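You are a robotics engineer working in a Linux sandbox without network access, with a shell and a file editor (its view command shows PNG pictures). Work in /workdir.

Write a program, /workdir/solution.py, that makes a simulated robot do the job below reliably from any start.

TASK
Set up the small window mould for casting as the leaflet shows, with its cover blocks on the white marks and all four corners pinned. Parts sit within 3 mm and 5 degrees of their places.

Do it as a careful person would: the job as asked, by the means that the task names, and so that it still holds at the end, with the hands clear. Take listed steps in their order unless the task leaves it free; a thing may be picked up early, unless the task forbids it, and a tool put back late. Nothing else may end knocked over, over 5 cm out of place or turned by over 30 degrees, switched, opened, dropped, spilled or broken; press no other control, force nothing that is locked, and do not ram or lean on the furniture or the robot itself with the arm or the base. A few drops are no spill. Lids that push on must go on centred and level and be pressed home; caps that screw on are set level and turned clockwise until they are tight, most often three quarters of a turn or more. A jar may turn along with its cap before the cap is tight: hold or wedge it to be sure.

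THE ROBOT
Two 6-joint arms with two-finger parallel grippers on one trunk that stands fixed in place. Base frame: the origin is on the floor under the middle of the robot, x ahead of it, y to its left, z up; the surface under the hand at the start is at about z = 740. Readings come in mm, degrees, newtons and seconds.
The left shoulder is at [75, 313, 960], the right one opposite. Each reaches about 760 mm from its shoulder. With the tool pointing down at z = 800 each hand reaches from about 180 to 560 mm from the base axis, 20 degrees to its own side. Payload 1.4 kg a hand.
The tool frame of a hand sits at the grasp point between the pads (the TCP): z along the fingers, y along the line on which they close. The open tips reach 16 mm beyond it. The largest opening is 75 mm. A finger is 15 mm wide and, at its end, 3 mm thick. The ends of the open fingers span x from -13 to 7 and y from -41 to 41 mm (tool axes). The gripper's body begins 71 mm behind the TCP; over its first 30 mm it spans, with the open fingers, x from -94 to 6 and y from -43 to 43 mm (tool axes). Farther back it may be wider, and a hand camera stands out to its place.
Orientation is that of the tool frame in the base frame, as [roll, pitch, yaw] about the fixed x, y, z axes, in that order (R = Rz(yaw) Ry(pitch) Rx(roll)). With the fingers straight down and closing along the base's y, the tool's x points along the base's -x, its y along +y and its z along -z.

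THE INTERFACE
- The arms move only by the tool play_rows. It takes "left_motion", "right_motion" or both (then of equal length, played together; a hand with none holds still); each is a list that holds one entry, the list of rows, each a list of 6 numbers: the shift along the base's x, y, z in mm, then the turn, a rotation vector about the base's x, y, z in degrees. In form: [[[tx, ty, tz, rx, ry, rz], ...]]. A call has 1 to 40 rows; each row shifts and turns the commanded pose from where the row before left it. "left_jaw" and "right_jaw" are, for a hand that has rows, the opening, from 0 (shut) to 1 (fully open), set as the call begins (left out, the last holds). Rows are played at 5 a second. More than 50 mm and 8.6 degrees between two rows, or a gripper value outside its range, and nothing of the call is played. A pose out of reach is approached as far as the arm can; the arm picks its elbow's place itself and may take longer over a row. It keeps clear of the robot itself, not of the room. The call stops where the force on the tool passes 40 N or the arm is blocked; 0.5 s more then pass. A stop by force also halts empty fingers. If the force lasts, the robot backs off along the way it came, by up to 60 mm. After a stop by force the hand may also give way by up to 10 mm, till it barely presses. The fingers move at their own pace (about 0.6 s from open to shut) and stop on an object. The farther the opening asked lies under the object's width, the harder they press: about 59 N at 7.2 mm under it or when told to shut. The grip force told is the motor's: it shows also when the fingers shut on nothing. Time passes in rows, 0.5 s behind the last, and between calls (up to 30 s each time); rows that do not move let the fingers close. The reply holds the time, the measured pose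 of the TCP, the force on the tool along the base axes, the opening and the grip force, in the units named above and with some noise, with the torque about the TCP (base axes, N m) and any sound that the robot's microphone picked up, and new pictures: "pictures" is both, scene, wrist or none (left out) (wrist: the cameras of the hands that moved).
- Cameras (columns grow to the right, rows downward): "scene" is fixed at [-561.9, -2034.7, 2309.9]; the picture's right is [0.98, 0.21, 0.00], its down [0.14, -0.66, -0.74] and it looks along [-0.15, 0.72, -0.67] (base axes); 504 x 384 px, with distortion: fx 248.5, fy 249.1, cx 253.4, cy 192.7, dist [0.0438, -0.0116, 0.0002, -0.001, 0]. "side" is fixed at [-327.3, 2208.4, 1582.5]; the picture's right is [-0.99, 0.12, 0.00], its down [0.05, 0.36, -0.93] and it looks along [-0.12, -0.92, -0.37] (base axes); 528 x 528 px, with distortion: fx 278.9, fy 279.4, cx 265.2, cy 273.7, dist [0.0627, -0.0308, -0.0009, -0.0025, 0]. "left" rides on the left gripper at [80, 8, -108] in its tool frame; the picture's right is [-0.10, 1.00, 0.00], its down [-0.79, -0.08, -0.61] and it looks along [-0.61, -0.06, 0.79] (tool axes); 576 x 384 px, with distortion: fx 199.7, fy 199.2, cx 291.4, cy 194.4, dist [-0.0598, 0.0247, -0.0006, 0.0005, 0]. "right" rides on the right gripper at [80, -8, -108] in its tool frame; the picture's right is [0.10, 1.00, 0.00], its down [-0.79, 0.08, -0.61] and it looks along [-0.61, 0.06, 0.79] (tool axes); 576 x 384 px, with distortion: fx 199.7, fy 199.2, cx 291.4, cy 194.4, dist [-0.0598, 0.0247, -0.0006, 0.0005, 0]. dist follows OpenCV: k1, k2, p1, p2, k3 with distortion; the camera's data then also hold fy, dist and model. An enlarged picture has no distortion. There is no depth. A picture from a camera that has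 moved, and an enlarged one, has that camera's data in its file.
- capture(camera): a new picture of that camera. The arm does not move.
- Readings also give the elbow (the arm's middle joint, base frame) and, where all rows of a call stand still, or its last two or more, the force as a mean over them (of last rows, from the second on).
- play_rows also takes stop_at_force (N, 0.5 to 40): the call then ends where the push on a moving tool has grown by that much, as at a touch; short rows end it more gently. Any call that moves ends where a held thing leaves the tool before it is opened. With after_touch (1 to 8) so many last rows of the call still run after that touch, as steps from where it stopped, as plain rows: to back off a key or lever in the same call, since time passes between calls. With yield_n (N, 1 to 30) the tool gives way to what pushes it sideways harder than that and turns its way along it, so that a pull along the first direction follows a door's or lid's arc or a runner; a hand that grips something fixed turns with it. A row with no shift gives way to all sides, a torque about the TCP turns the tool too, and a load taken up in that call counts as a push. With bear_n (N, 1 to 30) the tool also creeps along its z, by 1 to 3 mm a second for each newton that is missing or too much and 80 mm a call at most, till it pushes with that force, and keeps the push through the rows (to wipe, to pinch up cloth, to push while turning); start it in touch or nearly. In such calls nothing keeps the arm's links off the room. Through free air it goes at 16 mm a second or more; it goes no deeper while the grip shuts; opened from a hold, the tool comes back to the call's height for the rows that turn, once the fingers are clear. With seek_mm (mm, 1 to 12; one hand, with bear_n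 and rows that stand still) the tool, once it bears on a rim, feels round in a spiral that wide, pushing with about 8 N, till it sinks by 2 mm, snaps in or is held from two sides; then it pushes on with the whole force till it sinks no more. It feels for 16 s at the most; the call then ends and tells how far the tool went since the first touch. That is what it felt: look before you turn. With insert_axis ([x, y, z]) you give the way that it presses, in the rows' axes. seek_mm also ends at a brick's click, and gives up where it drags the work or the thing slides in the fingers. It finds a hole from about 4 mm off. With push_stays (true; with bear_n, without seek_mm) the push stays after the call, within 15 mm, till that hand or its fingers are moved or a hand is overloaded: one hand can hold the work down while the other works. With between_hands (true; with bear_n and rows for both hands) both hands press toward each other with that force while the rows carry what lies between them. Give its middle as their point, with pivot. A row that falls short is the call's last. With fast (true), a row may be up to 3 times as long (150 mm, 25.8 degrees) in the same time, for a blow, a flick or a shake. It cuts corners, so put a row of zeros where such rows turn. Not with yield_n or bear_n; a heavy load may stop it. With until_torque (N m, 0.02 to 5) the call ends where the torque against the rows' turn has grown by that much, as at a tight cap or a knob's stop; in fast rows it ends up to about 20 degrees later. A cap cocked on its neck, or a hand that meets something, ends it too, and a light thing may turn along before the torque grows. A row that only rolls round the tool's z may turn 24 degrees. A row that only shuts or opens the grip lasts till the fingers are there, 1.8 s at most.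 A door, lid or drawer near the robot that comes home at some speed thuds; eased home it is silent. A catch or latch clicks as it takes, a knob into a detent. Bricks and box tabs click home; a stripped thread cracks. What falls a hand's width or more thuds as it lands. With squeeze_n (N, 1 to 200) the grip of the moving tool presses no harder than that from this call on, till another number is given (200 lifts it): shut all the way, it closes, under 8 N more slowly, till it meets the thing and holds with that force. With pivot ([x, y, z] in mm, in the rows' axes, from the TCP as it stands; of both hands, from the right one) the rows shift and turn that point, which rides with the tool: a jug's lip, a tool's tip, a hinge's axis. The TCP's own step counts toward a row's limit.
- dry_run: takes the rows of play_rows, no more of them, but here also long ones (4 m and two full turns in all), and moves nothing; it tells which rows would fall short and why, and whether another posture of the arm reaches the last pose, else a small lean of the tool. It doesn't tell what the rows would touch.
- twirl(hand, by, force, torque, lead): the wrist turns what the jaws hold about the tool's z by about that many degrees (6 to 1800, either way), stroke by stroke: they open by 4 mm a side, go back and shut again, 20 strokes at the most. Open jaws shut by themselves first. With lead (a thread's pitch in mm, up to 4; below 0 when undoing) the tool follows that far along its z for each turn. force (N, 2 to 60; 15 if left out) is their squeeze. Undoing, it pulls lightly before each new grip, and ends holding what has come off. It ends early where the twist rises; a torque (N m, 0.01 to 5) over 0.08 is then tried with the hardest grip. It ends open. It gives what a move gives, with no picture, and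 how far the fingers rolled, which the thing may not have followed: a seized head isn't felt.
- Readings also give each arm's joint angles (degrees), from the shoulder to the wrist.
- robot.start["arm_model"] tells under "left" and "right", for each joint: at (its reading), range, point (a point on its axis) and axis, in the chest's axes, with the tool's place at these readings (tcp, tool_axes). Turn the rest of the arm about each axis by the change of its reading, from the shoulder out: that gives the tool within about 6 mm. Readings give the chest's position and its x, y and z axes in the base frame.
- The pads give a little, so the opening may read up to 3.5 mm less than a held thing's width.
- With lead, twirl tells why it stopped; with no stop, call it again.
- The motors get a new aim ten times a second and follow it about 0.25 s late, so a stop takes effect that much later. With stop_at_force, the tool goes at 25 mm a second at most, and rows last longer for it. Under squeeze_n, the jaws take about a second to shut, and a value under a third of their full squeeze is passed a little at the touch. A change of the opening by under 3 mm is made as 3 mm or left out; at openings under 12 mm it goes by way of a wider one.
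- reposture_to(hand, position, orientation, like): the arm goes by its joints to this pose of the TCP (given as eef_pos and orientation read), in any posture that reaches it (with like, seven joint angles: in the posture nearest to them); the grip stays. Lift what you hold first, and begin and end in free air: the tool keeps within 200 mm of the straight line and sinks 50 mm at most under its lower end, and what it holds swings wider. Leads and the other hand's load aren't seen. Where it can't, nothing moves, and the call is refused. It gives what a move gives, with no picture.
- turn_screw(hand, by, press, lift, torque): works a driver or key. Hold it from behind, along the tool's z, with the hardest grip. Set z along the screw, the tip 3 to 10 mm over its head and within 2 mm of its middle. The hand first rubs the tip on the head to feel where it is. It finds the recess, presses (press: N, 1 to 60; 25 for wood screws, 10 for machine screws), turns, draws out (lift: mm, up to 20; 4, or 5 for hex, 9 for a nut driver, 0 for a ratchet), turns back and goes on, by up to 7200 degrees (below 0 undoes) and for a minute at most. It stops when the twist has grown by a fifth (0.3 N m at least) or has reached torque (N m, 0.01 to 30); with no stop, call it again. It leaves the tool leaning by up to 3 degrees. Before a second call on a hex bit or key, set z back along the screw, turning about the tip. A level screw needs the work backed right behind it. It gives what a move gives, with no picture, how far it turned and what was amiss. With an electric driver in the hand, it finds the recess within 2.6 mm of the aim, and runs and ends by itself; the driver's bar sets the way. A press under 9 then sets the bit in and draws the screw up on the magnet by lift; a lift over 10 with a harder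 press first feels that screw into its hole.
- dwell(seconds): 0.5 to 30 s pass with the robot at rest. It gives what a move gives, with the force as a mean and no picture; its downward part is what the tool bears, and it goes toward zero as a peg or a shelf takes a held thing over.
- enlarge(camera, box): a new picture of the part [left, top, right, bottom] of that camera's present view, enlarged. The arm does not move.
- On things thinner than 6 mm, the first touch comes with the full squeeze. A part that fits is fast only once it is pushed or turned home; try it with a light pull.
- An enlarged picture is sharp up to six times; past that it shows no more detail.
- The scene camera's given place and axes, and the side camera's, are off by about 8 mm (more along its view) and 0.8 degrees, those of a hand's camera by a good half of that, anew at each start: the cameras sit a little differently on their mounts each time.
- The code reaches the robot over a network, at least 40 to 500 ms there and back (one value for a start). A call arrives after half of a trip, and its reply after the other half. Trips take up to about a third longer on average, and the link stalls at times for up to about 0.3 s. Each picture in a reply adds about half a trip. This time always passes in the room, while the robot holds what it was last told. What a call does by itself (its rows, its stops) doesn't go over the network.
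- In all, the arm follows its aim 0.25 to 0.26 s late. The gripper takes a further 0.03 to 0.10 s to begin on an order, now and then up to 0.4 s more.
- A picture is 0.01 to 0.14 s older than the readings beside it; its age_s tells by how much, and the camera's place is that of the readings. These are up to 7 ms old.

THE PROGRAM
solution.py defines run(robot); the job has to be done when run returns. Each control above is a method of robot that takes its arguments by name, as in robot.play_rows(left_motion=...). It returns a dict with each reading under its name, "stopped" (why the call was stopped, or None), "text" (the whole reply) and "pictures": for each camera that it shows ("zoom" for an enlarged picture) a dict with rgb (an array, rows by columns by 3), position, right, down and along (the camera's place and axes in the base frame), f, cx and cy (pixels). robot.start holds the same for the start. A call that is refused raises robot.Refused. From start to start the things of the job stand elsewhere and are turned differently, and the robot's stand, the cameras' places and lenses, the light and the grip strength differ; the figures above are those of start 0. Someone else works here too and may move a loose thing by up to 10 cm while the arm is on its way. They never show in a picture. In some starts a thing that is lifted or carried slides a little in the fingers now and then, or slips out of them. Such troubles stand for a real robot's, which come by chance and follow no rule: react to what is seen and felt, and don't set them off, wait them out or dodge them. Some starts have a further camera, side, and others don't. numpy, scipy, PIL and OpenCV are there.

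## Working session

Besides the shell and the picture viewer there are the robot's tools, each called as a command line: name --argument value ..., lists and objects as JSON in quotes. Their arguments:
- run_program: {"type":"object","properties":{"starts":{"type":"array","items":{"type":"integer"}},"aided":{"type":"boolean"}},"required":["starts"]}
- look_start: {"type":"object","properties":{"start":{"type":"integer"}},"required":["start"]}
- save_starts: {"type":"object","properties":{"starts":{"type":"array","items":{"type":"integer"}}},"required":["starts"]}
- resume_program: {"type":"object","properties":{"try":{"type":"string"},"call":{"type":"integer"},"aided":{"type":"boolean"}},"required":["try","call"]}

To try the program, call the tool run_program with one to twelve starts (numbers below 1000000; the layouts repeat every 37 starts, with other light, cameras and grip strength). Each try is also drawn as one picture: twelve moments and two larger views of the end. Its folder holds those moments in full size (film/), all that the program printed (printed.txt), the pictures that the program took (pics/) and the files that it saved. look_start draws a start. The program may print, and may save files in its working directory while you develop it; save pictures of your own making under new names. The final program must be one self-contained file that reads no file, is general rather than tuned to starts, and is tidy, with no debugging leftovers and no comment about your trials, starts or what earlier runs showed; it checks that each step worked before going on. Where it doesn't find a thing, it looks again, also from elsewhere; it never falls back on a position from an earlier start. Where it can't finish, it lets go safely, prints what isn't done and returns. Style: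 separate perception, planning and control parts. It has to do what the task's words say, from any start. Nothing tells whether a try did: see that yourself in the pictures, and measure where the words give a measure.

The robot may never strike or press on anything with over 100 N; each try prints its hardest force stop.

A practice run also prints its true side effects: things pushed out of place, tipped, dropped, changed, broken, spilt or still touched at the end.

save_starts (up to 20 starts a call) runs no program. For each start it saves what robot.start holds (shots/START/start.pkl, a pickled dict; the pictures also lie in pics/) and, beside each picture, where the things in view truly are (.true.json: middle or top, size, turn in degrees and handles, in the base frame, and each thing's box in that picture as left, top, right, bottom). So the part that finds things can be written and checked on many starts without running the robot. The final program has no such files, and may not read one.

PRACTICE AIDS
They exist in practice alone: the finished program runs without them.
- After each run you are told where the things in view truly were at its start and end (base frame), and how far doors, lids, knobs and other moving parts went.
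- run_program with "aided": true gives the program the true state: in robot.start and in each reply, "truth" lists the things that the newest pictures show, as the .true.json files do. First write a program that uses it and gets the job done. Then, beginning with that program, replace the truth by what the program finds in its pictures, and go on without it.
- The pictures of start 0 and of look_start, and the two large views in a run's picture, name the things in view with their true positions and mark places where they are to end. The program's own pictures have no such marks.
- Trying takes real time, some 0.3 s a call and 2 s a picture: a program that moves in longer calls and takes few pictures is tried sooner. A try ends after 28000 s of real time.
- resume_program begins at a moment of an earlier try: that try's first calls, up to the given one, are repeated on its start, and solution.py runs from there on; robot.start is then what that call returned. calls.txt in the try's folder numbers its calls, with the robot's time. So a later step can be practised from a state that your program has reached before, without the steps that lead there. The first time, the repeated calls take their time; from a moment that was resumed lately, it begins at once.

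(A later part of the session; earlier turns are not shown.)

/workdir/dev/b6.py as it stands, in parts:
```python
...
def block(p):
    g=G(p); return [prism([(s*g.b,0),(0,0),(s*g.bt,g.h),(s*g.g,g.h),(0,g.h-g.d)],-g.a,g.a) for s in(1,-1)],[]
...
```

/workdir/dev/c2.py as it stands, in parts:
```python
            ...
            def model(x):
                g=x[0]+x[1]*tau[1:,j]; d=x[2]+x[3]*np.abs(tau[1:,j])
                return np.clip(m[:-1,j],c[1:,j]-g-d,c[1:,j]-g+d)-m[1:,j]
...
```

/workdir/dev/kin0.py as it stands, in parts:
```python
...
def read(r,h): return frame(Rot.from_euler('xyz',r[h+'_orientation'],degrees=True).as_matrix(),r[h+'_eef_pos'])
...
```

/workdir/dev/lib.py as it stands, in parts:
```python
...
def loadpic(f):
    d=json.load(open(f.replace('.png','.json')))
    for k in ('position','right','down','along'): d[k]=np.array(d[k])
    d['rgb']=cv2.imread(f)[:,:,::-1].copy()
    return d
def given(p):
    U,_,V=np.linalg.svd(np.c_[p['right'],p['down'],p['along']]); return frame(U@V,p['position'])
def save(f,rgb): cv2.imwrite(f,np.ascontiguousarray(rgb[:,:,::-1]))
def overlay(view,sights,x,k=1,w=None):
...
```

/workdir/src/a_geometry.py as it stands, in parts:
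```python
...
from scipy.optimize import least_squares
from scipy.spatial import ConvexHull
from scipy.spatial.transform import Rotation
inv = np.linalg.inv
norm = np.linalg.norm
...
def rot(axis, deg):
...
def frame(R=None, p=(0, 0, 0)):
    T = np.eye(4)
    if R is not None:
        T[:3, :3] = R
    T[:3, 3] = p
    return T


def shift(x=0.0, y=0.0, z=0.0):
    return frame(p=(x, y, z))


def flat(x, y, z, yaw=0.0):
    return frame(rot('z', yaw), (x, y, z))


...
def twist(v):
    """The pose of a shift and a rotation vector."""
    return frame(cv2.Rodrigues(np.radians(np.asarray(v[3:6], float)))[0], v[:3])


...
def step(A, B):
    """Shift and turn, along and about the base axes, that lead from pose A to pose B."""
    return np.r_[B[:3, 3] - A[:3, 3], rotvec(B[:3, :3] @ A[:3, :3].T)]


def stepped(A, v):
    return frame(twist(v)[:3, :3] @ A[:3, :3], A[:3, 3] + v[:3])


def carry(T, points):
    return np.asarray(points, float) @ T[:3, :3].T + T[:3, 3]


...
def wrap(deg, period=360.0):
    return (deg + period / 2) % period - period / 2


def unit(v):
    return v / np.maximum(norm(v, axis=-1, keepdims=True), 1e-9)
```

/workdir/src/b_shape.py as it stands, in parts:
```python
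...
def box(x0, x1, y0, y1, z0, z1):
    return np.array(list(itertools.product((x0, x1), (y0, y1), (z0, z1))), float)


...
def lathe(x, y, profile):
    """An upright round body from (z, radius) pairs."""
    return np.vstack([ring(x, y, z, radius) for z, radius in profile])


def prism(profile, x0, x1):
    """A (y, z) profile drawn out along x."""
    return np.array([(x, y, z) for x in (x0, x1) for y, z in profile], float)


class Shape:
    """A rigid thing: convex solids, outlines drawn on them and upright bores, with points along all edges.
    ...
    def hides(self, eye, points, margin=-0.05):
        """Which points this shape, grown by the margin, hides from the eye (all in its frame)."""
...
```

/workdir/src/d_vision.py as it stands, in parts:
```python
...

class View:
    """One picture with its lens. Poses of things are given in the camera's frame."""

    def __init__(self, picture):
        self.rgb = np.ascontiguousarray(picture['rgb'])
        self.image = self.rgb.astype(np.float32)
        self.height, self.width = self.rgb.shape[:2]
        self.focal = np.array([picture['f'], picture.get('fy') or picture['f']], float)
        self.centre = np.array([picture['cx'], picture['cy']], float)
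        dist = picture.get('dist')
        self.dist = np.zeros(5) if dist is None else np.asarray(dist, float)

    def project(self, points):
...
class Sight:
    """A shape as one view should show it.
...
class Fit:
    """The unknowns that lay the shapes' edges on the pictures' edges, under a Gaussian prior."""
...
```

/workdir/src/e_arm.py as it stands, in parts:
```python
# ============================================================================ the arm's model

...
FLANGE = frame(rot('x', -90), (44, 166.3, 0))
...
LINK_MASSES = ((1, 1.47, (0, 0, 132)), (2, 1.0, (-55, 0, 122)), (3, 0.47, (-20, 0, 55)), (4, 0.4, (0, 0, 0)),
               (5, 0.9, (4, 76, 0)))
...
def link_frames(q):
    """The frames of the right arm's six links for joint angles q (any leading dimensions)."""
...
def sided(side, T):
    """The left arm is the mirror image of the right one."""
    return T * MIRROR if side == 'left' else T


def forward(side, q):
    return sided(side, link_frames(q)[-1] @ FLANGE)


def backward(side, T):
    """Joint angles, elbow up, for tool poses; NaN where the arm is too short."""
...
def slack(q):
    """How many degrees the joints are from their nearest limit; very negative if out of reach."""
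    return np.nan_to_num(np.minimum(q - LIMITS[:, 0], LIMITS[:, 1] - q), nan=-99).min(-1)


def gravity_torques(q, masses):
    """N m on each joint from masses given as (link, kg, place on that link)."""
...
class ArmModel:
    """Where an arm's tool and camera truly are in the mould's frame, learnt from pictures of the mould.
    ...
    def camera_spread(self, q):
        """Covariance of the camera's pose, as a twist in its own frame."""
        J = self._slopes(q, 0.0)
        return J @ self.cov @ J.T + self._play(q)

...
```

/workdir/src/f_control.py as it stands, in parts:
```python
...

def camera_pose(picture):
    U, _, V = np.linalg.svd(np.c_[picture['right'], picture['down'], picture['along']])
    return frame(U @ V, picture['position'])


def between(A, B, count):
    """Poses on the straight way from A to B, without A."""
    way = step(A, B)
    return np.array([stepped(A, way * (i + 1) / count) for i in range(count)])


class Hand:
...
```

View /workdir/pics/mont.png

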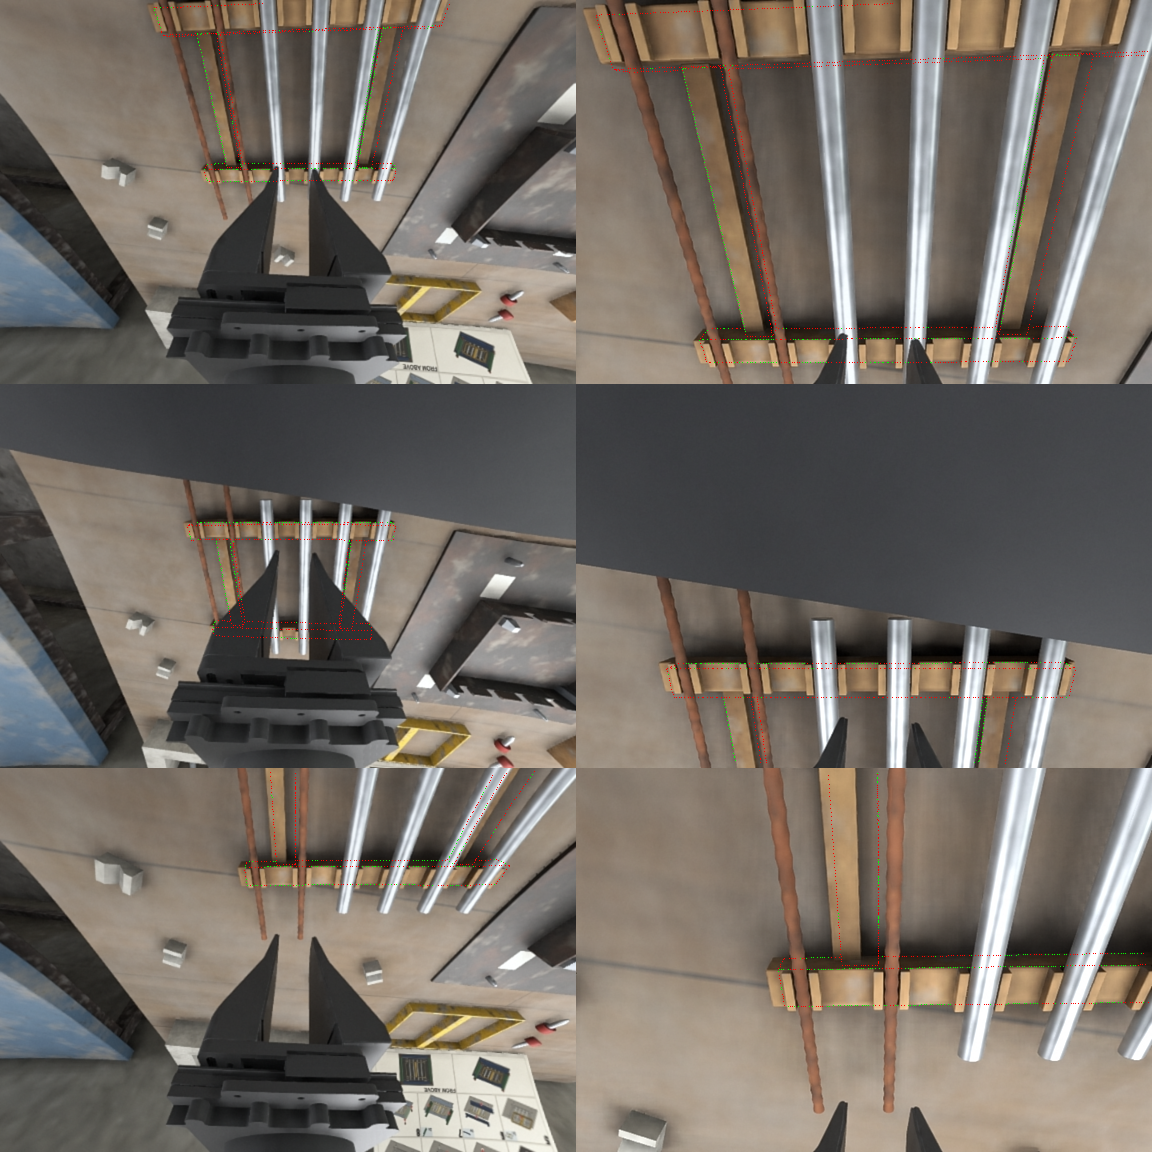

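```bash
cd /workdir; export OMP_NUM_THREADS=1; mkdir -p old; cp -r src old/src_v0
cat > src/c_parts.py <<'E'

def mirrored(solids, axes='xy'):
    flips = itertools.product(*[(1, -1) if axis in axes else (1,) for axis in 'xyz'])
    return [solid * flip for flip in flips for solid in solids]


def turns(axis, count):
    return [frame(rot(axis, 360 * i / count)) for i in range(count)]


def pinches(point, across, down, width, depths, leans=np.arange(-56, 57, 8)):
    """Grasps that close along `across` on a point, which lies `depth` from the TCP towards the fingertips.

    Each is (tool pose in the part's frame, width there, a cost that grows as the hold gets shallower).
    """
    upright = np.c_[np.cross(across, down), across, down]
    return [(frame(upright @ rot('y', lean), point) @ shift(0.5, 0, -depth), width, depth / 10)
            for lean in leans for depth in depths]


class Kind:
    """What is known beforehand about one kind of thing.

    rests are its poses on a level surface at z = 0, the usual one first; goals are its places in the mould,
    and from `entry` above them it first meets the mould; colour is its tint, see Shot.tint.
    """

    def __init__(self, name, shape, hull=None, kg=0.0, centre=(0, 0, 0), symmetries=(np.eye(4),), rests=(np.eye(4),),
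                 grasps=(), goals=(), entry=0.0, squeeze=200, colour=None):
        self.name, self.shape, self.kg, self.centre, self.colour = name, shape, kg, np.array(centre, float), colour
        self.boxes = np.array([(solid.min(0), solid.max(0)) for solid in hull or shape.solids])
        self.symmetries, self.rests = np.array(symmetries), list(rests)
        self.grasps, self.goals, self.entry, self.squeeze = list(grasps), list(goals), entry, squeeze
        self.radius = norm(shape.corners - self.centre, axis=1).max()
        self.outline = shape.points[np.unique((shape.points / max(self.radius / 12, 4)).round(), axis=0, return_index=True)[1]]


class Thing:
    """A thing in the room; `goal` is the place in the mould that it has been put in for good."""

    def __init__(self, kind, pose):
        self.kind, self.pose, self.goal = kind, pose, None

    @property
    def centre(self):
        return carry(self.pose, self.kind.centre)


def mould_kind():
    """The pallet with its core. Its frame, on the plate's top with x away from the robot, is the world frame."""
    plate, ends = box(-149.8, 149.8, -184.8, 184.8, -4.6, 0), mirrored([box(-72.5, 72.5, 107.1, 110, 0, 31.9)], 'y')
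    notches = (-66, -22, 22, 66)
    lefts = [[(-110, 19.3), (-110, 31.9)]] + [[(y + 6.5, 19.3), (y + 6.5, 28.9), (y + 8.5, 31.9)] for y in notches]
    rights = [[(y - 6.5, 19.3), (y - 6.5, 28.9), (y - 8.5, 31.9)] for y in notches] + [[(110, 19.3), (110, 31.9)]]
    sides = [box(69.5, 72.5, -110, 110, 0, 19.3)] + [prism(a + b, 69.5, 72.5) for a, b in zip(lefts, rights)]
    post = np.vstack([box(59, 69, 96.5, 106.5, 0, 36), box(59, 65, 96.5, 102.5, 44, 44)[::2]])
    studs = mirrored([post, lathe(127.5, 110, [(0, 3.5), (11, 3.5), (16, 1.4)])])
    marks = [(x, y, 0.1) + np.array([(1, 1, 0), (1, -1, 0), (-1, -1, 0), (-1, 1, 0)]) * (16.1, 13.1, 0) for x, y in MARKS]
    return Kind('mould', Shape([plate] + ends + mirrored(sides, 'x') + studs, marks, spacing=1.5),
                hull=[plate] + ends + mirrored([box(69.5, 72.5, -110, 110, 0, 31.9)], 'x') + studs)


def round_bar(length, radius):
    return Shape([lathe(0, 0, [(-length / 2, radius), (length / 2, radius)])[:, [2, 0, 1]]])


X, Y, Z = np.eye(3)
TABLE = -5.0
MARKS = np.array([(92.5, 100), (92.5, -100), (-92.5, -100), (-92.5, 100)])
MOULD = mould_kind()

BLOCK = Kind(
    'cover block', Shape(mirrored([prism([(14, 0), (0, 0), (13, 17), (7, 17), (0, 8.9)], -10, 10)], 'y')),
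    hull=[box(-10, 10, -14, 14, 0, 17)], kg=0.02, centre=(0, 0, 8), symmetries=turns('z', 2),
    grasps=[grasp for z in (7.5, 9.5, 11.5) for across, width in ((X, 20), (Y, 27))
            for grasp in pinches((0, 0, z), across, -Z, width, (11.5, 13.5))],
    goals=[flat(x, y, 0, 90) for x, y in MARKS], squeeze=20)
ROD = Kind(
    'ribbed rod', round_bar(270, 3), kg=0.06, symmetries=[a @ b for a in turns('z', 2) for b in turns('x', 24)],
    rests=[shift(z=3)], grasps=pinches((0, 0, 0), Y, -Z, 6, (9, 12, 14)),
    goals=[flat(x, 0, 13.5, 90) for x in (92.5, -92.5)], entry=6.5)
BAR = Kind(
    'grille bar', round_bar(200, 6), kg=0.178, symmetries=ROD.symmetries,
    rests=[shift(z=6)], grasps=pinches((0, 0, 0), Y, -Z, 12, (8, 12)),
    goals=[flat(0, y, 25.4) for y in (66, 22, -22, -66)], entry=12.5)
FRAME = Kind(
    'core frame', Shape(mirrored([box(-110, 110, 69.5, 72.5, 0, 18)], 'y') + mirrored([box(107, 110, -72.5, 72.5, 0, 18)], 'x')
                        + [box(-7.5, 7.5, -72.5, 72.5, 11, 18)]),
    kg=0.43, centre=(0, 0, 10.5), symmetries=turns('z', 2), grasps=pinches((0, 0, 14.5), X, -Z, 15, (5, 9, 12)),
    goals=[flat(0, 0, 31.9, 90)], entry=12.5)
LONG_WALL = Kind(
    'long wall', Shape([box(-176, 176, 0, 3, 0, 50), box(-176, 176, 0, 25, 0, 3)] + mirrored([box(151.3, 176, 0, 27, 47, 50)], 'x'),
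                       bores=[(1, 110, 15, 0, 3, 4.4), (1, -110, 15, 0, 3, 4.4), (2, 164, 15, 47, 50, 4.7), (3, -164, 15, 47, 50, 4.7)]),
    kg=0.6, centre=(0, 5.7, 19),
    grasps=[grasp for across in (Y, -Y) for grasp in pinches((0, 1.5, 41), across, -Z, 3, (2, 8, 12))],
    goals=[flat(112.5, 0, 0, -90), flat(-112.5, 0, 0, 90)], entry=16)
SHORT_WALL = Kind(
    'short wall', Shape([box(-139.5, 139.5, 0, 26, 50, 53), box(-112, 112, 0, 3, 0, 50), box(-111, 111, 0, 26, 0, 3)],
                        bores=[(0, 127.5, 14, 50, 53, 4.6), (0, -127.5, 14, 50, 53, 4.6)]),
    kg=0.5, centre=(0, 7.8, 28),
    grasps=[grasp for across in (Y, -Y) for grasp in pinches((0, 13, 51.5), across, -Z, 26, (2, 6, 10))],
    goals=[flat(0, 150, 0, 0), flat(0, -150, 0, 180)], entry=50)
PIN = Kind(
    'corner pin', Shape([lathe(0, 0, [(29.5, 9), (46, 9)]), lathe(0, 0, [(0, 1.45), (8, 4), (29.5, 4)])]),
    kg=0.03, centre=(0, 0, 33), symmetries=turns('z', 24), rests=[frame(rot('y', 90), (-33, 0, 9))],
    grasps=pinches((0, 0, 38), Y, -Z, 18, (10, 13), np.arange(-96, 97, 8)),
    goals=[flat(x, y, 23.5) for x in (127.5, -127.5) for y in (164, -164)], entry=29.5, squeeze=25)
STEPS = (BLOCK, ROD, BAR, FRAME, LONG_WALL, SHORT_WALL, PIN)

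RACK = Kind('bar rest', Shape(mirrored([box(62, 78, -110, 110, 0, 16)], 'x')),
            hull=mirrored([box(62, 78, -110, 110, 0, 23)], 'x') + [box(-62, 62, -84, 84, 0, 6)],
            centre=(0, 0, 8), symmetries=turns('z', 2))
PIN_BLOCK = Kind('pin block', Shape([box(-42, 42, -42, 42, 0, 34)]), centre=(0, 0, 17), symmetries=turns('z', 4))
TRUNK = Kind('trunk', Shape([box(-160, 160, -435, 435, 797, 858)], spacing=3),
             hull=[box(-160, 160, -435, 435, 797, 858), box(-60, 70, -70, 70, 858, 1500)] + mirrored([box(0, 115, 245, 355, 858, 1000)], 'y'))
E
cat > dev/g4.py <<'E'
import sys; sys.path.insert(0,'dev')
import time; t=time.time()
from lib import *
print(time.time()-t)
for k in STEPS: print(k.name,len(k.grasps),len(k.outline),len(k.shape.points),k.radius)
p=loadpic('start0/pics/000_side.png'); v=View(p); C=given(p)
T=Shape([box(*b.T.ravel()) for b in TRUNK.boxes],spacing=3)
im=overlay(v,[Sight(v,T,lambda x:inv(C),gap=1)],0,k=4)
p=loadpic('start0/pics/000_scene.png'); v=View(p); C=given(p)
im2=overlay(v,[Sight(v,T,lambda x:inv(C),gap=1)],0,k=4)
save('pics/mont.png',np.hstack([im[700:1400,600:1400],im2[300:1000,900:1700]]))
E
python dev/g4.py
```

```text
1.4370653629302979
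cover block 180 71 352 18.973665961010276
ribbed rod 45 25 6528 135.03332921912278
grille bar 30 200 4896 100.17983829094555
core frame 45 262 3622 132.16088680089885
long wall 90 97 2926 179.9741370308523
short wall 90 102 2531 142.88628345646057
corner pin 50 146 1272 33.031840699543224
```

View /workdir/pics/mont.png

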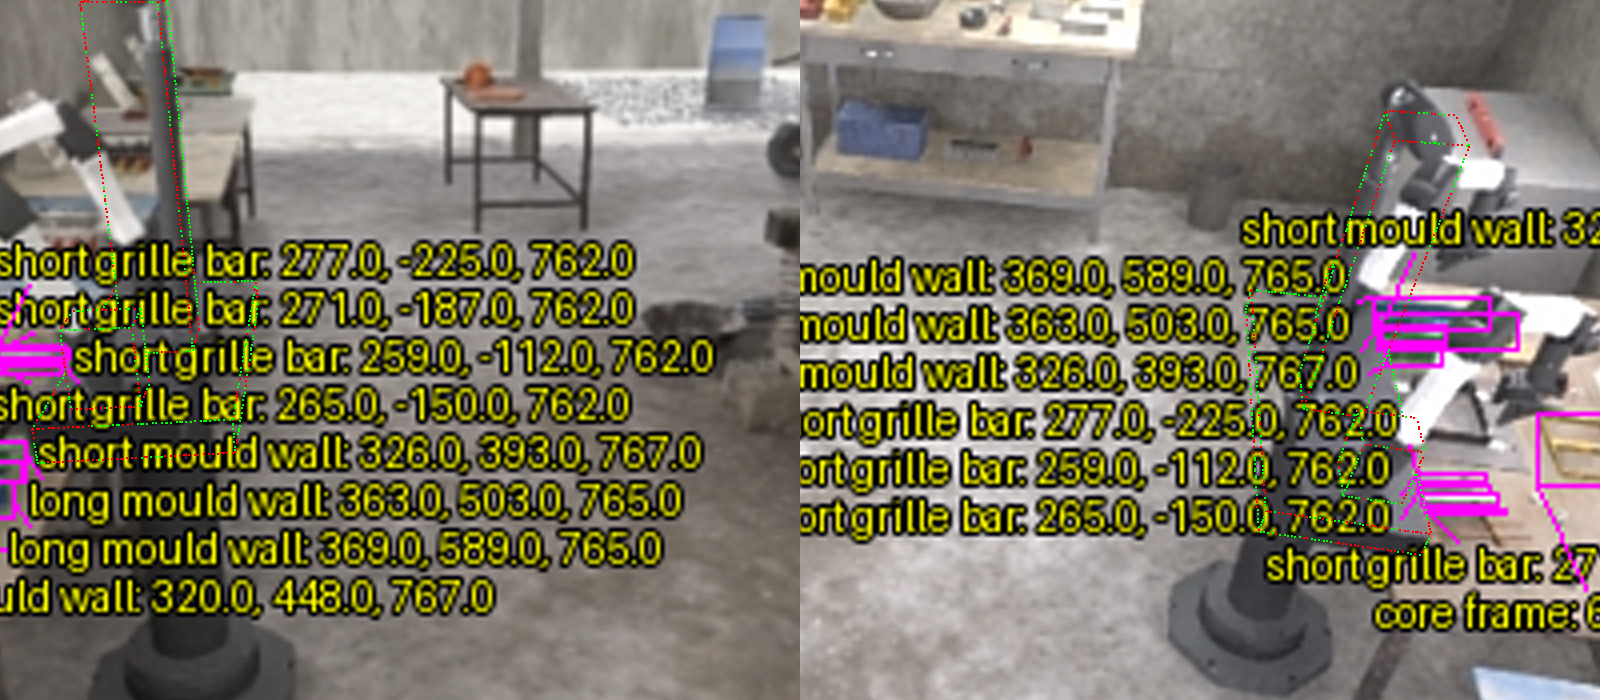

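```bash
cd /workdir; export OMP_NUM_THREADS=1
sed -i 's/box(-60, 70, -70, 70, 858, 1500)/box(-70, 20, -50, 50, 858, 1500)/' src/c_parts.py
python - <<'E'
import re
s=open('src/d_vision.py').read()
s=s.replace('''class View:
    """One picture with its lens. Poses of things are given in the camera's frame."""

    def __init__(self, picture):
''','''def camera_pose(picture):
    U, _, V = np.linalg.svd(np.c_[picture['right'], picture['down'], picture['along']])
    return frame(U @ V, picture['position'])


class View:
    """One picture with its lens. Poses of things are given in the camera's frame."""

    def __init__(self, picture):
        self.stated = camera_pose(picture)
''')
a,b=s.split('# ============================================================================ the arm') if '# ============================================================================ the arm' in s else (s,None)
open('src/d_vision.py','w').write(s)
E
tail -5 src/d_vision.py; head -5 src/e_arm.py
git mv 2>/dev/null; mv src/e_arm.py src/c_parts_arm.py; mv src/c_parts_arm.py src/d_arm.py; mv src/d_vision.py src/e_edges.py; rm src/f_control.py
cat > src/f_shots.py <<'E'

# ============================================================================ perception: the mould and single things

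def finger_shape(sign):
    inner = [(7, 0, 16), (-8, 0, 16), (-89, 0, -46), (-89, 0, -60), (7, 0, -60)]
    outer = [(7, 3, 16), (-8, 3, 16), (7, 24, -46), (7, 24, -60), (-89, 24, -46), (-89, 24, -60)]
    return Shape([np.array(inner + outer, float) * (1, sign, 1)], spacing=50)


FINGERS = {sign: finger_shape(sign) for sign in (1, -1)}
PALM = Shape([box(-150, 8, -80, 80, -170, -52)], spacing=200)


def adjoint(T):
    """Carries a small twist from the frame T into the frame that T is given in."""
    R = T[:3, :3]
    return np.block([[R, np.radians(np.cross(T[:3, 3], R.T).T)], [np.zeros((3, 3)), R]])


class Shot:
    """The pictures that a hand's camera took from one place, and that place (camera) with its covariance."""

    def __init__(self, pictures, camera, cov, seat, opening, held=None):
        self.views, self.camera, self.cov = [View(picture) for picture in pictures], camera, cov
        self.tool, self.held = inv(seat), held
        self.own = [(PALM, self.tool, 0)] + [(FINGERS[s], self.tool @ shift(y=s * opening / 2), 1.2) for s in (1, -1)]

    def blockers(self, things, skip=None):
        """(shape, pose in the camera's frame, margin) of the hand, what it holds, and the things."""
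        found, back = list(self.own), inv(self.camera)
        if self.held and self.held[0] is not skip:
            found.append((self.held[0].kind.shape, self.tool @ self.held[1], 2.0))
        return found + [(t.kind.shape, back @ t.pose, 0.0 if t.kind is MOULD else 0.7) for t in things if t is not skip]

    def sights(self, shape, pose, blockers, **options):
        """One Sight of the shape for each picture; pose(x) is in the camera's frame."""
        found = []
        for view in self.views:
            turn = inv(view.stated) @ self.views[0].stated
            found.append(Sight(view, shape, lambda x, turn=turn: turn @ pose(x),
                               [(other, turn @ place, margin) for other, place, margin in blockers], **options))
        return found

    def shows(self, points, things=(), skip=None):
        """Which of the world's points are in the picture and not hidden."""
        local = carry(inv(self.camera), points)
        seen = self.views[0].shows(local)
        for shape, place, margin in self.blockers(things, skip):
            back = inv(place)
            seen[seen] = ~shape.hides(back[:3, 3], carry(back, local[seen]), margin)
        return seen

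    def on_level(self, pixels, z):
        rays = self.views[0].rays(pixels) @ self.camera[:3, :3].T
        return self.camera[:3, 3] + rays * ((z - self.camera[2, 3]) / np.minimum(rays[:, 2:], -1e-3))


def white_marks(shot, level):
    """Places on the level of small white patches on a dark ground, the likeliest first."""
    white = cv2.GaussianBlur(shot.views[0].image.min(2), (0, 0), 0.8)
    ground = cv2.medianBlur(white.astype(np.uint8), 41).astype(np.float32)
    count, labels, stats, centres = cv2.connectedComponentsWithStats(((white > 1.45 * ground + 10) & (white > 110)).astype(np.uint8))
    found = []
    for i in (i for i in range(1, count) if stats[i, 4] >= 12):
        p = shot.on_level(centres[i] + np.array([(0, 0), (1, 0), (0, 1)]), level)
        area = stats[i, 4] * norm(np.cross(p[1] - p[0], p[2] - p[0]))
        patch = (labels == i).astype(np.uint8)
        rim = cv2.dilate(patch, np.ones((13, 13))) > cv2.dilate(patch, np.ones((5, 5)))
        dark = np.percentile(white[rim], 80) / np.percentile(white[patch > 0], 70)
        if 150 < area < 1500 and dark < 0.68 and norm(p[0, :2] - shot.camera[:2, 3]) < 700:
            found.append((min(area, 700) * (1 - dark), p[0, :2]))
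    return [place for _, place in sorted(found, key=lambda mark: -mark[0])]


def find_mould(shot):
    """The mould's pose, from pairs of white marks checked by its edges, or None."""
    marks, guesses = white_marks(shot, 0.0)[:5], []
    for (a, b), (i, j) in itertools.product(itertools.combinations(marks, 2), itertools.permutations(range(4), 2)):
        span = MARKS[j] - MARKS[i]
        if i < 2 and abs(norm(b - a) / norm(span) - 1) < 0.13:
            yaw = np.degrees(np.arctan2(*(b - a)[::-1]) - np.arctan2(*span[::-1]))
            pose = flat(*((a + b) / 2 - rot('z', yaw)[:2, :2] @ (MARKS[i] + MARKS[j]) / 2), 0, wrap(yaw, 180))
            places = carry(pose, np.c_[MARKS, np.zeros(4)])[:, :2]
            guesses.append((sum(max(0, 1 - norm(places - mark, axis=1).min() / 35) for mark in marks), pose))
    for _, pose in sorted(guesses, key=lambda guess: -guess[0])[:8]:
        for spread in ([8, 8, 10, 2.5, 2.5, 3], [3, 3, 4, 1, 1, 1]):
            seen = inv(shot.camera) @ pose
            fit = Fit(shot.sights(MOULD.shape, lambda x: seen @ twist(x), shot.own, gap=4), spread)
            pose = pose @ twist(fit.x)
        if fit.support > 0.62 and fit.count > 150:
            return pose
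    return None


def fix_camera(shot, things, widen=2.0):
    """Measures the camera's place against the mould and the parts that are in it. Tells whether that worked."""
    marks = [t for t in things if t.kind is MOULD or t.goal is not None]
    cov = shot.cov * widen ** 2
    for _ in range(2 if np.sqrt(np.trace(cov[:3, :3])) > 12 else 1):
        back = inv(shot.camera)
        sights = [sight for t in marks for sight in shot.sights(
            t.kind.shape, lambda x, seen=back @ t.pose: inv(twist(x)) @ seen, shot.blockers(things, t), gap=4)]
        fit = Fit(sights, cov)
        if fit.count < 80 or fit.support < 0.45:
            return False
        shot.camera, shot.cov = shot.camera @ twist(fit.x), fit.cov
        cov = np.diag([2, 2, 2, 0.6, 0.6, 0.6]) ** 2
    return True
E
cat > src/h_room.py <<'E'

# ============================================================================ planning: free space and routes

def hand_balls(opening):
    """Spheres (x, y, z, radius) that fill the hand, in the tool's frame."""
    rows = ((14, 2, -6), (10.5, 2, -8), (6.5, 2.4, -10.5), (2, 2.8, -15), (-3, 3.2, -19), (-9, 4, -23), (-17, 5.3, -32),
            (-27, 8, -46), (-41, 11.5, -66), (-57, 14, -78))
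    finger = [(x, r, z, r) for z, r, far in rows for x in np.linspace(far, 7.3 - r, 4 if z > 5 else 5)]
    finger += [(x, y, 16, 0) for x in (7, -8) for y in (0, 3)] + [(-84, y, -52, 10) for y in (5, 18)]
    finger = np.array(finger) + (0, opening / 2, 0, 0)
    body = [(x, y, -86, 19) for x in (-79, -56, -32, -9) for y in (-34, -11, 11, 34)]
    body += [(x, y, z, 9) for x in (-90, 2) for y in (-43, 43) for z in (-75, -97)]
    body += [(-44, 0, -125, 36), (-44, 0, -166, 45), (92, 0, -122, 21), (60, 0, -128, 18), (25, 0, -128, 18)]
    return np.vstack([finger, finger * (1, -1, 1, 1), body])


def held_balls(kind, grip):
    return np.c_[carry(grip, kind.outline), np.zeros(len(kind.outline))]


def arm_boxes(model, q):
    """An arm's upper arm, forearm and hand as (pose, boxes)."""
    links = link_frames(q)
    return [(model.stand @ sided(model.side, links[1]), np.array([[(-45, -45, 0), (45, 45, 264)]])),
            (model.stand @ sided(model.side, links[2]), np.array([[(-100, -45, -45), (45, 45, 300)]])),
            (model.tool(q), np.array([[(-100, -60, -215), (112, 60, 20)]]))]


class Room:
    """Obstacles, as posed boxes over a level floor."""

    ROOMY = 25.0

    def __init__(self, posed_boxes, floor=TABLE):
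        self.floor, self.boxes = floor, []
        for pose, boxes in posed_boxes:
            for low, high in boxes:
                corners = carry(pose, box(*np.c_[low, high].ravel()))
                self.boxes.append((inv(pose @ shift(*(low + high) / 2)), (high - low) / 2, corners.min(0), corners.max(0)))

    def gaps(self, poses, balls, cap=ROOMY):
        """For each pose, how far the spheres that ride on it stay from all obstacles, up to cap."""
        centres = (poses[:, :3, :3] @ balls[:, :3].T + poses[:, :3, 3:]).transpose(1, 0, 2).reshape(3, -1).astype(np.float32)
        radii = np.tile(balls[:, 3], len(poses)).astype(np.float32)
        gap = np.minimum(centres[2] - radii - self.floor, cap)
        lows, highs = centres - (radii + cap), centres + (radii + cap)
        least, most = lows.min(1), highs.max(1)
        for back, half, low, high in self.boxes:
            if (least < high).all() and (most > low).all():
                near = np.flatnonzero((lows[2] < high[2]) & (highs[0] > low[0]) & (lows[0] < high[0])
                                      & (highs[1] > low[1]) & (lows[1] < high[1]))
                outside = np.abs(carry(back, centres[:, near].T)) - half
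                distance = norm(np.maximum(outside, 0), axis=1) + np.minimum(outside.max(1, initial=-99), 0)
                gap[near] = np.minimum(gap[near], distance - radii[near])
        return gap.reshape(len(poses), -1).min(1)


def moved(poses, by):
    poses = np.array(poses)
    poses[..., :3, 3] += by
    return poses


def stride(poses, qs):
    """The size of the steps between neighbouring poses: mm, with turns counted in."""
    chord = norm(np.diff(poses[:, :3, :3], axis=0), axis=(1, 2)) / np.sqrt(8)
    return np.max([norm(np.diff(poses[:, :3, 3], axis=0), axis=1), 10 * np.degrees(np.arcsin(np.minimum(chord, 1))),
                   5 * np.abs(np.diff(qs, axis=0)).max(1)], axis=0)


def plan_route(hand, room, balls, goal, rng, least=4.0):
    """Joint readings from where the hand is to the goal readings, with the gap at each, or None.

    A lazily checked roadmap of poses around both ends and between them; narrow stretches cost more.
    """
    def tools(qs):
        return hand.tools(qs)

    ends = np.array([hand.q, goal])
    A, B = tools(ends)
    least = min(least, room.gaps(np.array([A, B]), balls).min() - 0.7)
    for spread in (1.0, 2.5):
        vias = [moved(T, way * length) for T in (A, B) for length in (35, 75, 130)
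                for way in (Z, X, -T[:3, 2], unit(X + Z), unit(X + Y + Z), unit(X - Y + Z))]
        for share in rng.uniform(size=int(16 * spread ** 2)):
            via = moved(stepped(A, step(A, B) * share), rng.normal(size=3) * (45, 45, 0) * spread)
            vias.append(moved(via, (0, 0, max(rng.uniform(90, 130 + 70 * spread) - via[2, 3], 0))))
        nodes = hand.joints(np.array(vias))
        nodes = nodes[slack(nodes) > 2]
        nodes = np.vstack([ends, nodes[room.gaps(tools(nodes), balls) > least] if len(nodes) else nodes])
        places = tools(nodes)[:, :3, 3]
        costs = 15 + np.maximum(norm(places[:, None] - places, axis=2), 5 * np.abs(nodes[:, None] - nodes).max(2))
        lengths, checked = costs.copy(), {}
        while len(checked) < 150:
            total, before = dijkstra(np.where(np.isfinite(costs), costs, 0), indices=1, return_predecessors=True)
            if not np.isfinite(total[0]):
                break
            chain = [0]
            while chain[-1] != 1:
                chain.append(before[chain[-1]])
            legs = list(zip(chain, chain[1:]))
            fresh = [leg for leg in legs if leg not in checked]
            if not fresh:
                return tuple(np.concatenate([checked[leg][k] for leg in legs]) for k in (0, 1))
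            i, j = fresh[0]
            qs = np.linspace(nodes[i], nodes[j], int(lengths[i, j] / 7) + 2)
            gaps = room.gaps(tools(qs), balls)
            checked[i, j], checked[j, i] = (qs, gaps), (qs[::-1], gaps[::-1])
            tight = np.mean((1 - gaps / Room.ROOMY) ** 2)
            costs[i, j] = costs[j, i] = lengths[i, j] * (1 + 12 * tight) if gaps.min() > least else np.inf
    return None


# ============================================================================ planning: where to look from

DOWN = np.diag([-1.0, 1.0, -1.0])


def tool_turn(yaw, lean, roll=0.0):
    """Fingers down, leaning forward by `lean` and sideways by `roll`, heading `yaw`."""
    return rot('z', yaw) @ rot('y', -lean) @ rot('x', roll) @ DOWN


def viewpoints(hand, room, targets, distances, rng, count=600, least=20.0):
    """Random, reachable and free tool poses whose camera has one of the targets in front of the fingers."""
    shoulder, poses = carry(hand.model.stand, hand.model.shoulder[:3, 3]), []
    for target in targets[rng.integers(len(targets), size=count)]:
        heading = np.degrees(np.arctan2(*(target - shoulder)[1::-1]))
        R = tool_turn(heading + rng.uniform(-80, 80), rng.uniform(-35, 45), rng.normal() * 14)
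        gaze = unit(np.array([rng.normal() * 0.25, rng.uniform(-0.6, -0.25), 1]))
        poses.append(frame(R, target - R @ carry(hand.model.seat, gaze * rng.uniform(*distances))))
    poses = np.array(poses)
    poses = poses[slack(hand.joints(poses)) > 4]
    return poses[room.gaps(poses, hand_balls(40), cap=least + 1) > least] if len(poses) else poses


def view_worth(cameras, points, trunk):
    """How well each camera shows each point: 1 if near, from above and clear of the hand and the trunk."""
    rays = points - cameras[:, None, :3, 3]
    local, distance = rays @ cameras[:, :3, :3], norm(rays, axis=2)
    x, y = np.moveaxis(local[..., :2] / np.maximum(local[..., 2:], 1), 2, 0)
    shown = (np.abs(x) < 1.35) & (y > -0.92) & (y < np.minimum(-0.18 + 1.1 * np.abs(x), 0.33))
    for row, camera in zip(shown, cameras):
        row[row] = ~trunk.kind.shape.hides(carry(inv(trunk.pose), camera[:3, 3]), carry(inv(trunk.pose), points[row]), 8)
    return shown * np.clip((560 - distance) / 200, 0, 1) * np.clip((-rays[..., 2] / distance - 0.45) / 0.3, 0, 1)
E
cat > src/j_control.py <<'E'

# ============================================================================ control: one hand

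class Trouble(Exception):
    """A step did not go as planned."""


class Hand:
    """Moves one arm and takes its pictures. Poses are true ones in the world; q are joint readings.

    The joints stick, so slow moves carry a dither that is just strong enough to free them.
    """

    DITHER, DITHER_PER_TORQUE = np.array([0.55, 0.35, -0.62, 0.46, 0.5, 0.38]), np.array([0, 0.095, 0, 0, 0, 0])
    STIFFNESS = np.array([1.4, 1.4, 1.4, 0.17, 0.17, 0.17])
    FULL_OPENING = 75.0

    def __init__(self, robot, side):
        self.robot, self.side = robot, side
        self._read(robot.start)
        self.model = ArmModel(side, inv(self.reading) @ camera_pose(robot.start['pictures'][side]))
        self.aim, self.bias, self.adrift = self.reading, np.zeros(6), True
        self.held, self.grip, self.nudge = None, None, np.eye(4)

    def _read(self, reply):
        turn = Rotation.from_euler('xyz', reply[self.side + '_orientation'], degrees=True)
        self.reading = frame(turn.as_matrix(), reply[self.side + '_eef_pos'])
        self.q, self.opening = backward(self.side, self.reading), reply[self.side + '_opening']
        return reply

    def load(self, q):
        """The joint torques from the weight in the fingers."""
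        if self.held is None:
            return np.zeros(q.shape)
        place = FLANGE @ sided(self.side, self.grip @ shift(*self.held.kind.centre))
        return gravity_torques(q, [(5, self.held.kind.kg, place[:3, 3])])

    def tools(self, q, borne=1.0):
        """Tool poses for joint readings; nudge is what the last picture added to the arm's model."""
        return self.nudge @ self.model.tool(q, borne * self.load(q))

    @property
    def tool(self):
        return self.tools(self.q)

    def joints(self, poses, borne=1.0):
        poses = inv(self.nudge) @ poses
        qs = self.model.joints(poses)
        return qs if self.held is None else self.model.joints(poses, np.reshape(borne, np.shape(borne) + (1,)) * self.load(qs))

    def _play(self, aims):
        for first in range(0, len(aims), 40):
            rows = []
            for pose in forward(self.side, aims[first:first + 40]):
                rows.append(step(self.aim, pose).round(1))
                self.aim = stepped(self.aim, rows[-1])
            reply = self._read(self.robot.play_rows(**{self.side + '_motion': [np.array(rows).tolist()]}))
            if reply['stopped']:
                self.aim, self.adrift = self.reading, True
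                raise Trouble(f"the {self.side} arm stopped: {reply['stopped']}")

    def _aims(self, qs, borne=1.0):
        return qs + self.bias - np.reshape(borne, np.shape(borne) + (1,)) * self.load(qs) / self.STIFFNESS

    def _dithered(self, aims, strength, rest):
        """The aims, with `rest` more rows at the last, shaken by a dither that dies away at the end."""
        aims = np.vstack([aims, np.tile(aims[-1], (rest, 1))])
        strength = np.r_[strength * np.ones(len(aims) - rest), np.linspace(1.2, 0.8, rest - 2), 0.45, 0]
        torques = np.abs(gravity_torques(aims, LINK_MASSES) + self.load(aims))
        beat = (-1.0) ** np.arange(len(aims)) * strength
        return aims + beat[:, None] * (self.DITHER + self.DITHER_PER_TORQUE * torques)

    def find_rest(self):
        """Learns where the arm is being told to be, by shaking it free in the air."""
        self._play(self._dithered(backward(self.side, self.aim)[None], 1.2, 15))
        self.aim, self.adrift = forward(self.side, self._aims(self.q)), False

    def travel(self, qs, gaps, rest=3):
        """Follows a route, the slower the less room there is."""
        aims = np.vstack([backward(self.side, self.aim), self._aims(qs[1:])])
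        sizes = stride(forward(self.side, aims), aims) + 1e-3
        pace = np.interp(np.minimum(gaps[1:], gaps[:-1]), (8, 15, Room.ROOMY), (4, 8, 32))
        way = np.cumsum(sizes) - sizes / 2
        pace = np.minimum(pace, 7 + 0.4 * np.minimum(way, sizes.sum() - way))
        pace = (pace + 0.4 * np.abs(way[:, None] - way)).min(1)
        clock = np.r_[0, np.cumsum(sizes / pace)]
        ticks = np.linspace(0, clock[-1], int(clock[-1]) + 2)[1:]
        rows = np.stack([np.interp(ticks, clock, column) for column in aims.T], 1)
        self._play(self._dithered(rows, np.interp(np.interp(ticks, clock[1:], pace), (8, 12), (1.1, 0)), rest))

    def glide(self, poses, borne=1.0, rest=8):
        """A slow move with one row for each pose; borne is the share of the held weight that hangs in the fingers."""
        qs = self.joints(poses, borne)
        if slack(qs).min() < 0.5:
            raise Trouble(f'a pose is out of the {self.side} arm\'s reach')
        self._play(self._dithered(self._aims(qs, borne), 1.2, rest))

    def settle(self, pose, tolerance=0.9, tries=5):
        """Comes to rest at a pose close by, in free air. Returns what is left of the way there."""
        for attempt in range(tries):
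            self.glide(pose[None], rest=13)
            self.bias = self.bias + (self.joints(pose) - self.q) * (0.8 if attempt == 0 else 0.5)
            miss = step(self.tool, pose)
            if norm(miss[:3] * (1, 1, 0.6)) < tolerance and norm(miss[3:]) < tolerance / 2:
                break
        return miss

    def set_jaw(self, width, squeeze=200):
        self._read(self.robot.play_rows(**{self.side + '_motion': [[[0.0] * 6] * 2], 'squeeze_n': squeeze,
                                           self.side + '_jaw': min(width / self.FULL_OPENING, 1.0)}))

    def shoot(self, focus=()):
        """A Shot from here, with an enlarged picture of each group of points in focus."""
        self.robot.dwell(seconds=0.5)
        pictures = [self._read(self.robot.capture(camera=self.side))['pictures'][self.side]]
        camera, view = self.tool @ self.model.seat, View(pictures[0])
        size = np.array([view.width, view.height])
        for points in focus:
            local = carry(inv(camera), points)
            pixels = view.project(local[view.shows(local)])
            if len(pixels):
                half = size / 2 * max(((np.ptp(pixels, axis=0) + 30) / size).max(), 0.22)
                middle = np.clip((pixels.min(0) + pixels.max(0)) / 2, half, size - half)
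                if half[0] < 0.36 * size[0]:
                    corners = np.r_[middle - half, middle + half].round().astype(int).tolist()
                    pictures.append(self.robot.enlarge(camera=self.side, box=corners)['pictures']['zoom'])
        return Shot(pictures, camera, self.model.camera_spread(self.q), self.model.seat, self.opening,
                    self.held and (self.held, self.grip))
E
sed -i 's/^from scipy.spatial import ConvexHull/from scipy.sparse.csgraph import dijkstra\nfrom scipy.spatial import ConvexHull/; /^from scipy.optimize import least_squares/d' src/a_geometry.py; ls src; sed -n 1,12p runs/019_start0/calls.txt | cut -c1-260
```

```text
        self.z = self.z + moved
        self.weight, self.found = weight, exact[rows, pick]
        self.count, self.support = len(weight), float(np.mean(weight > 0.3))


# ============================================================================ the arm's model

LINKS = (((60, -300, 960), 2), ((20, 0, 0), 1), ((0, 0, 264), 1), ((-60, 0, 245), 1), ((0, 0, 74), 0), ((0, 0, 0), 1))
FLANGE = frame(rot('x', -90), (44, 166.3, 0))
LIMITS = np.array([(-145, 170), (-85, 115), (21, 172), (-86, 86), (4, 176), (-116, 116)], float)
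a_geometry.py
b_shape.py
c_parts.py
d_arm.py
e_edges.py
f_shots.py
h_room.py
j_control.py
1 3.8 s play_rows
2 7.6 s play_rows
3 10.2 s play_rows
4 11.6 s play_rows
5 15.2 s play_rows
6 18.8 s play_rows
7 22.6 s play_rows
8 26.2 s play_rows
9 29.8 s play_rows
10 33.4 s play_rows
11 37.0 s play_rows
12 41.2 s play_rows
```

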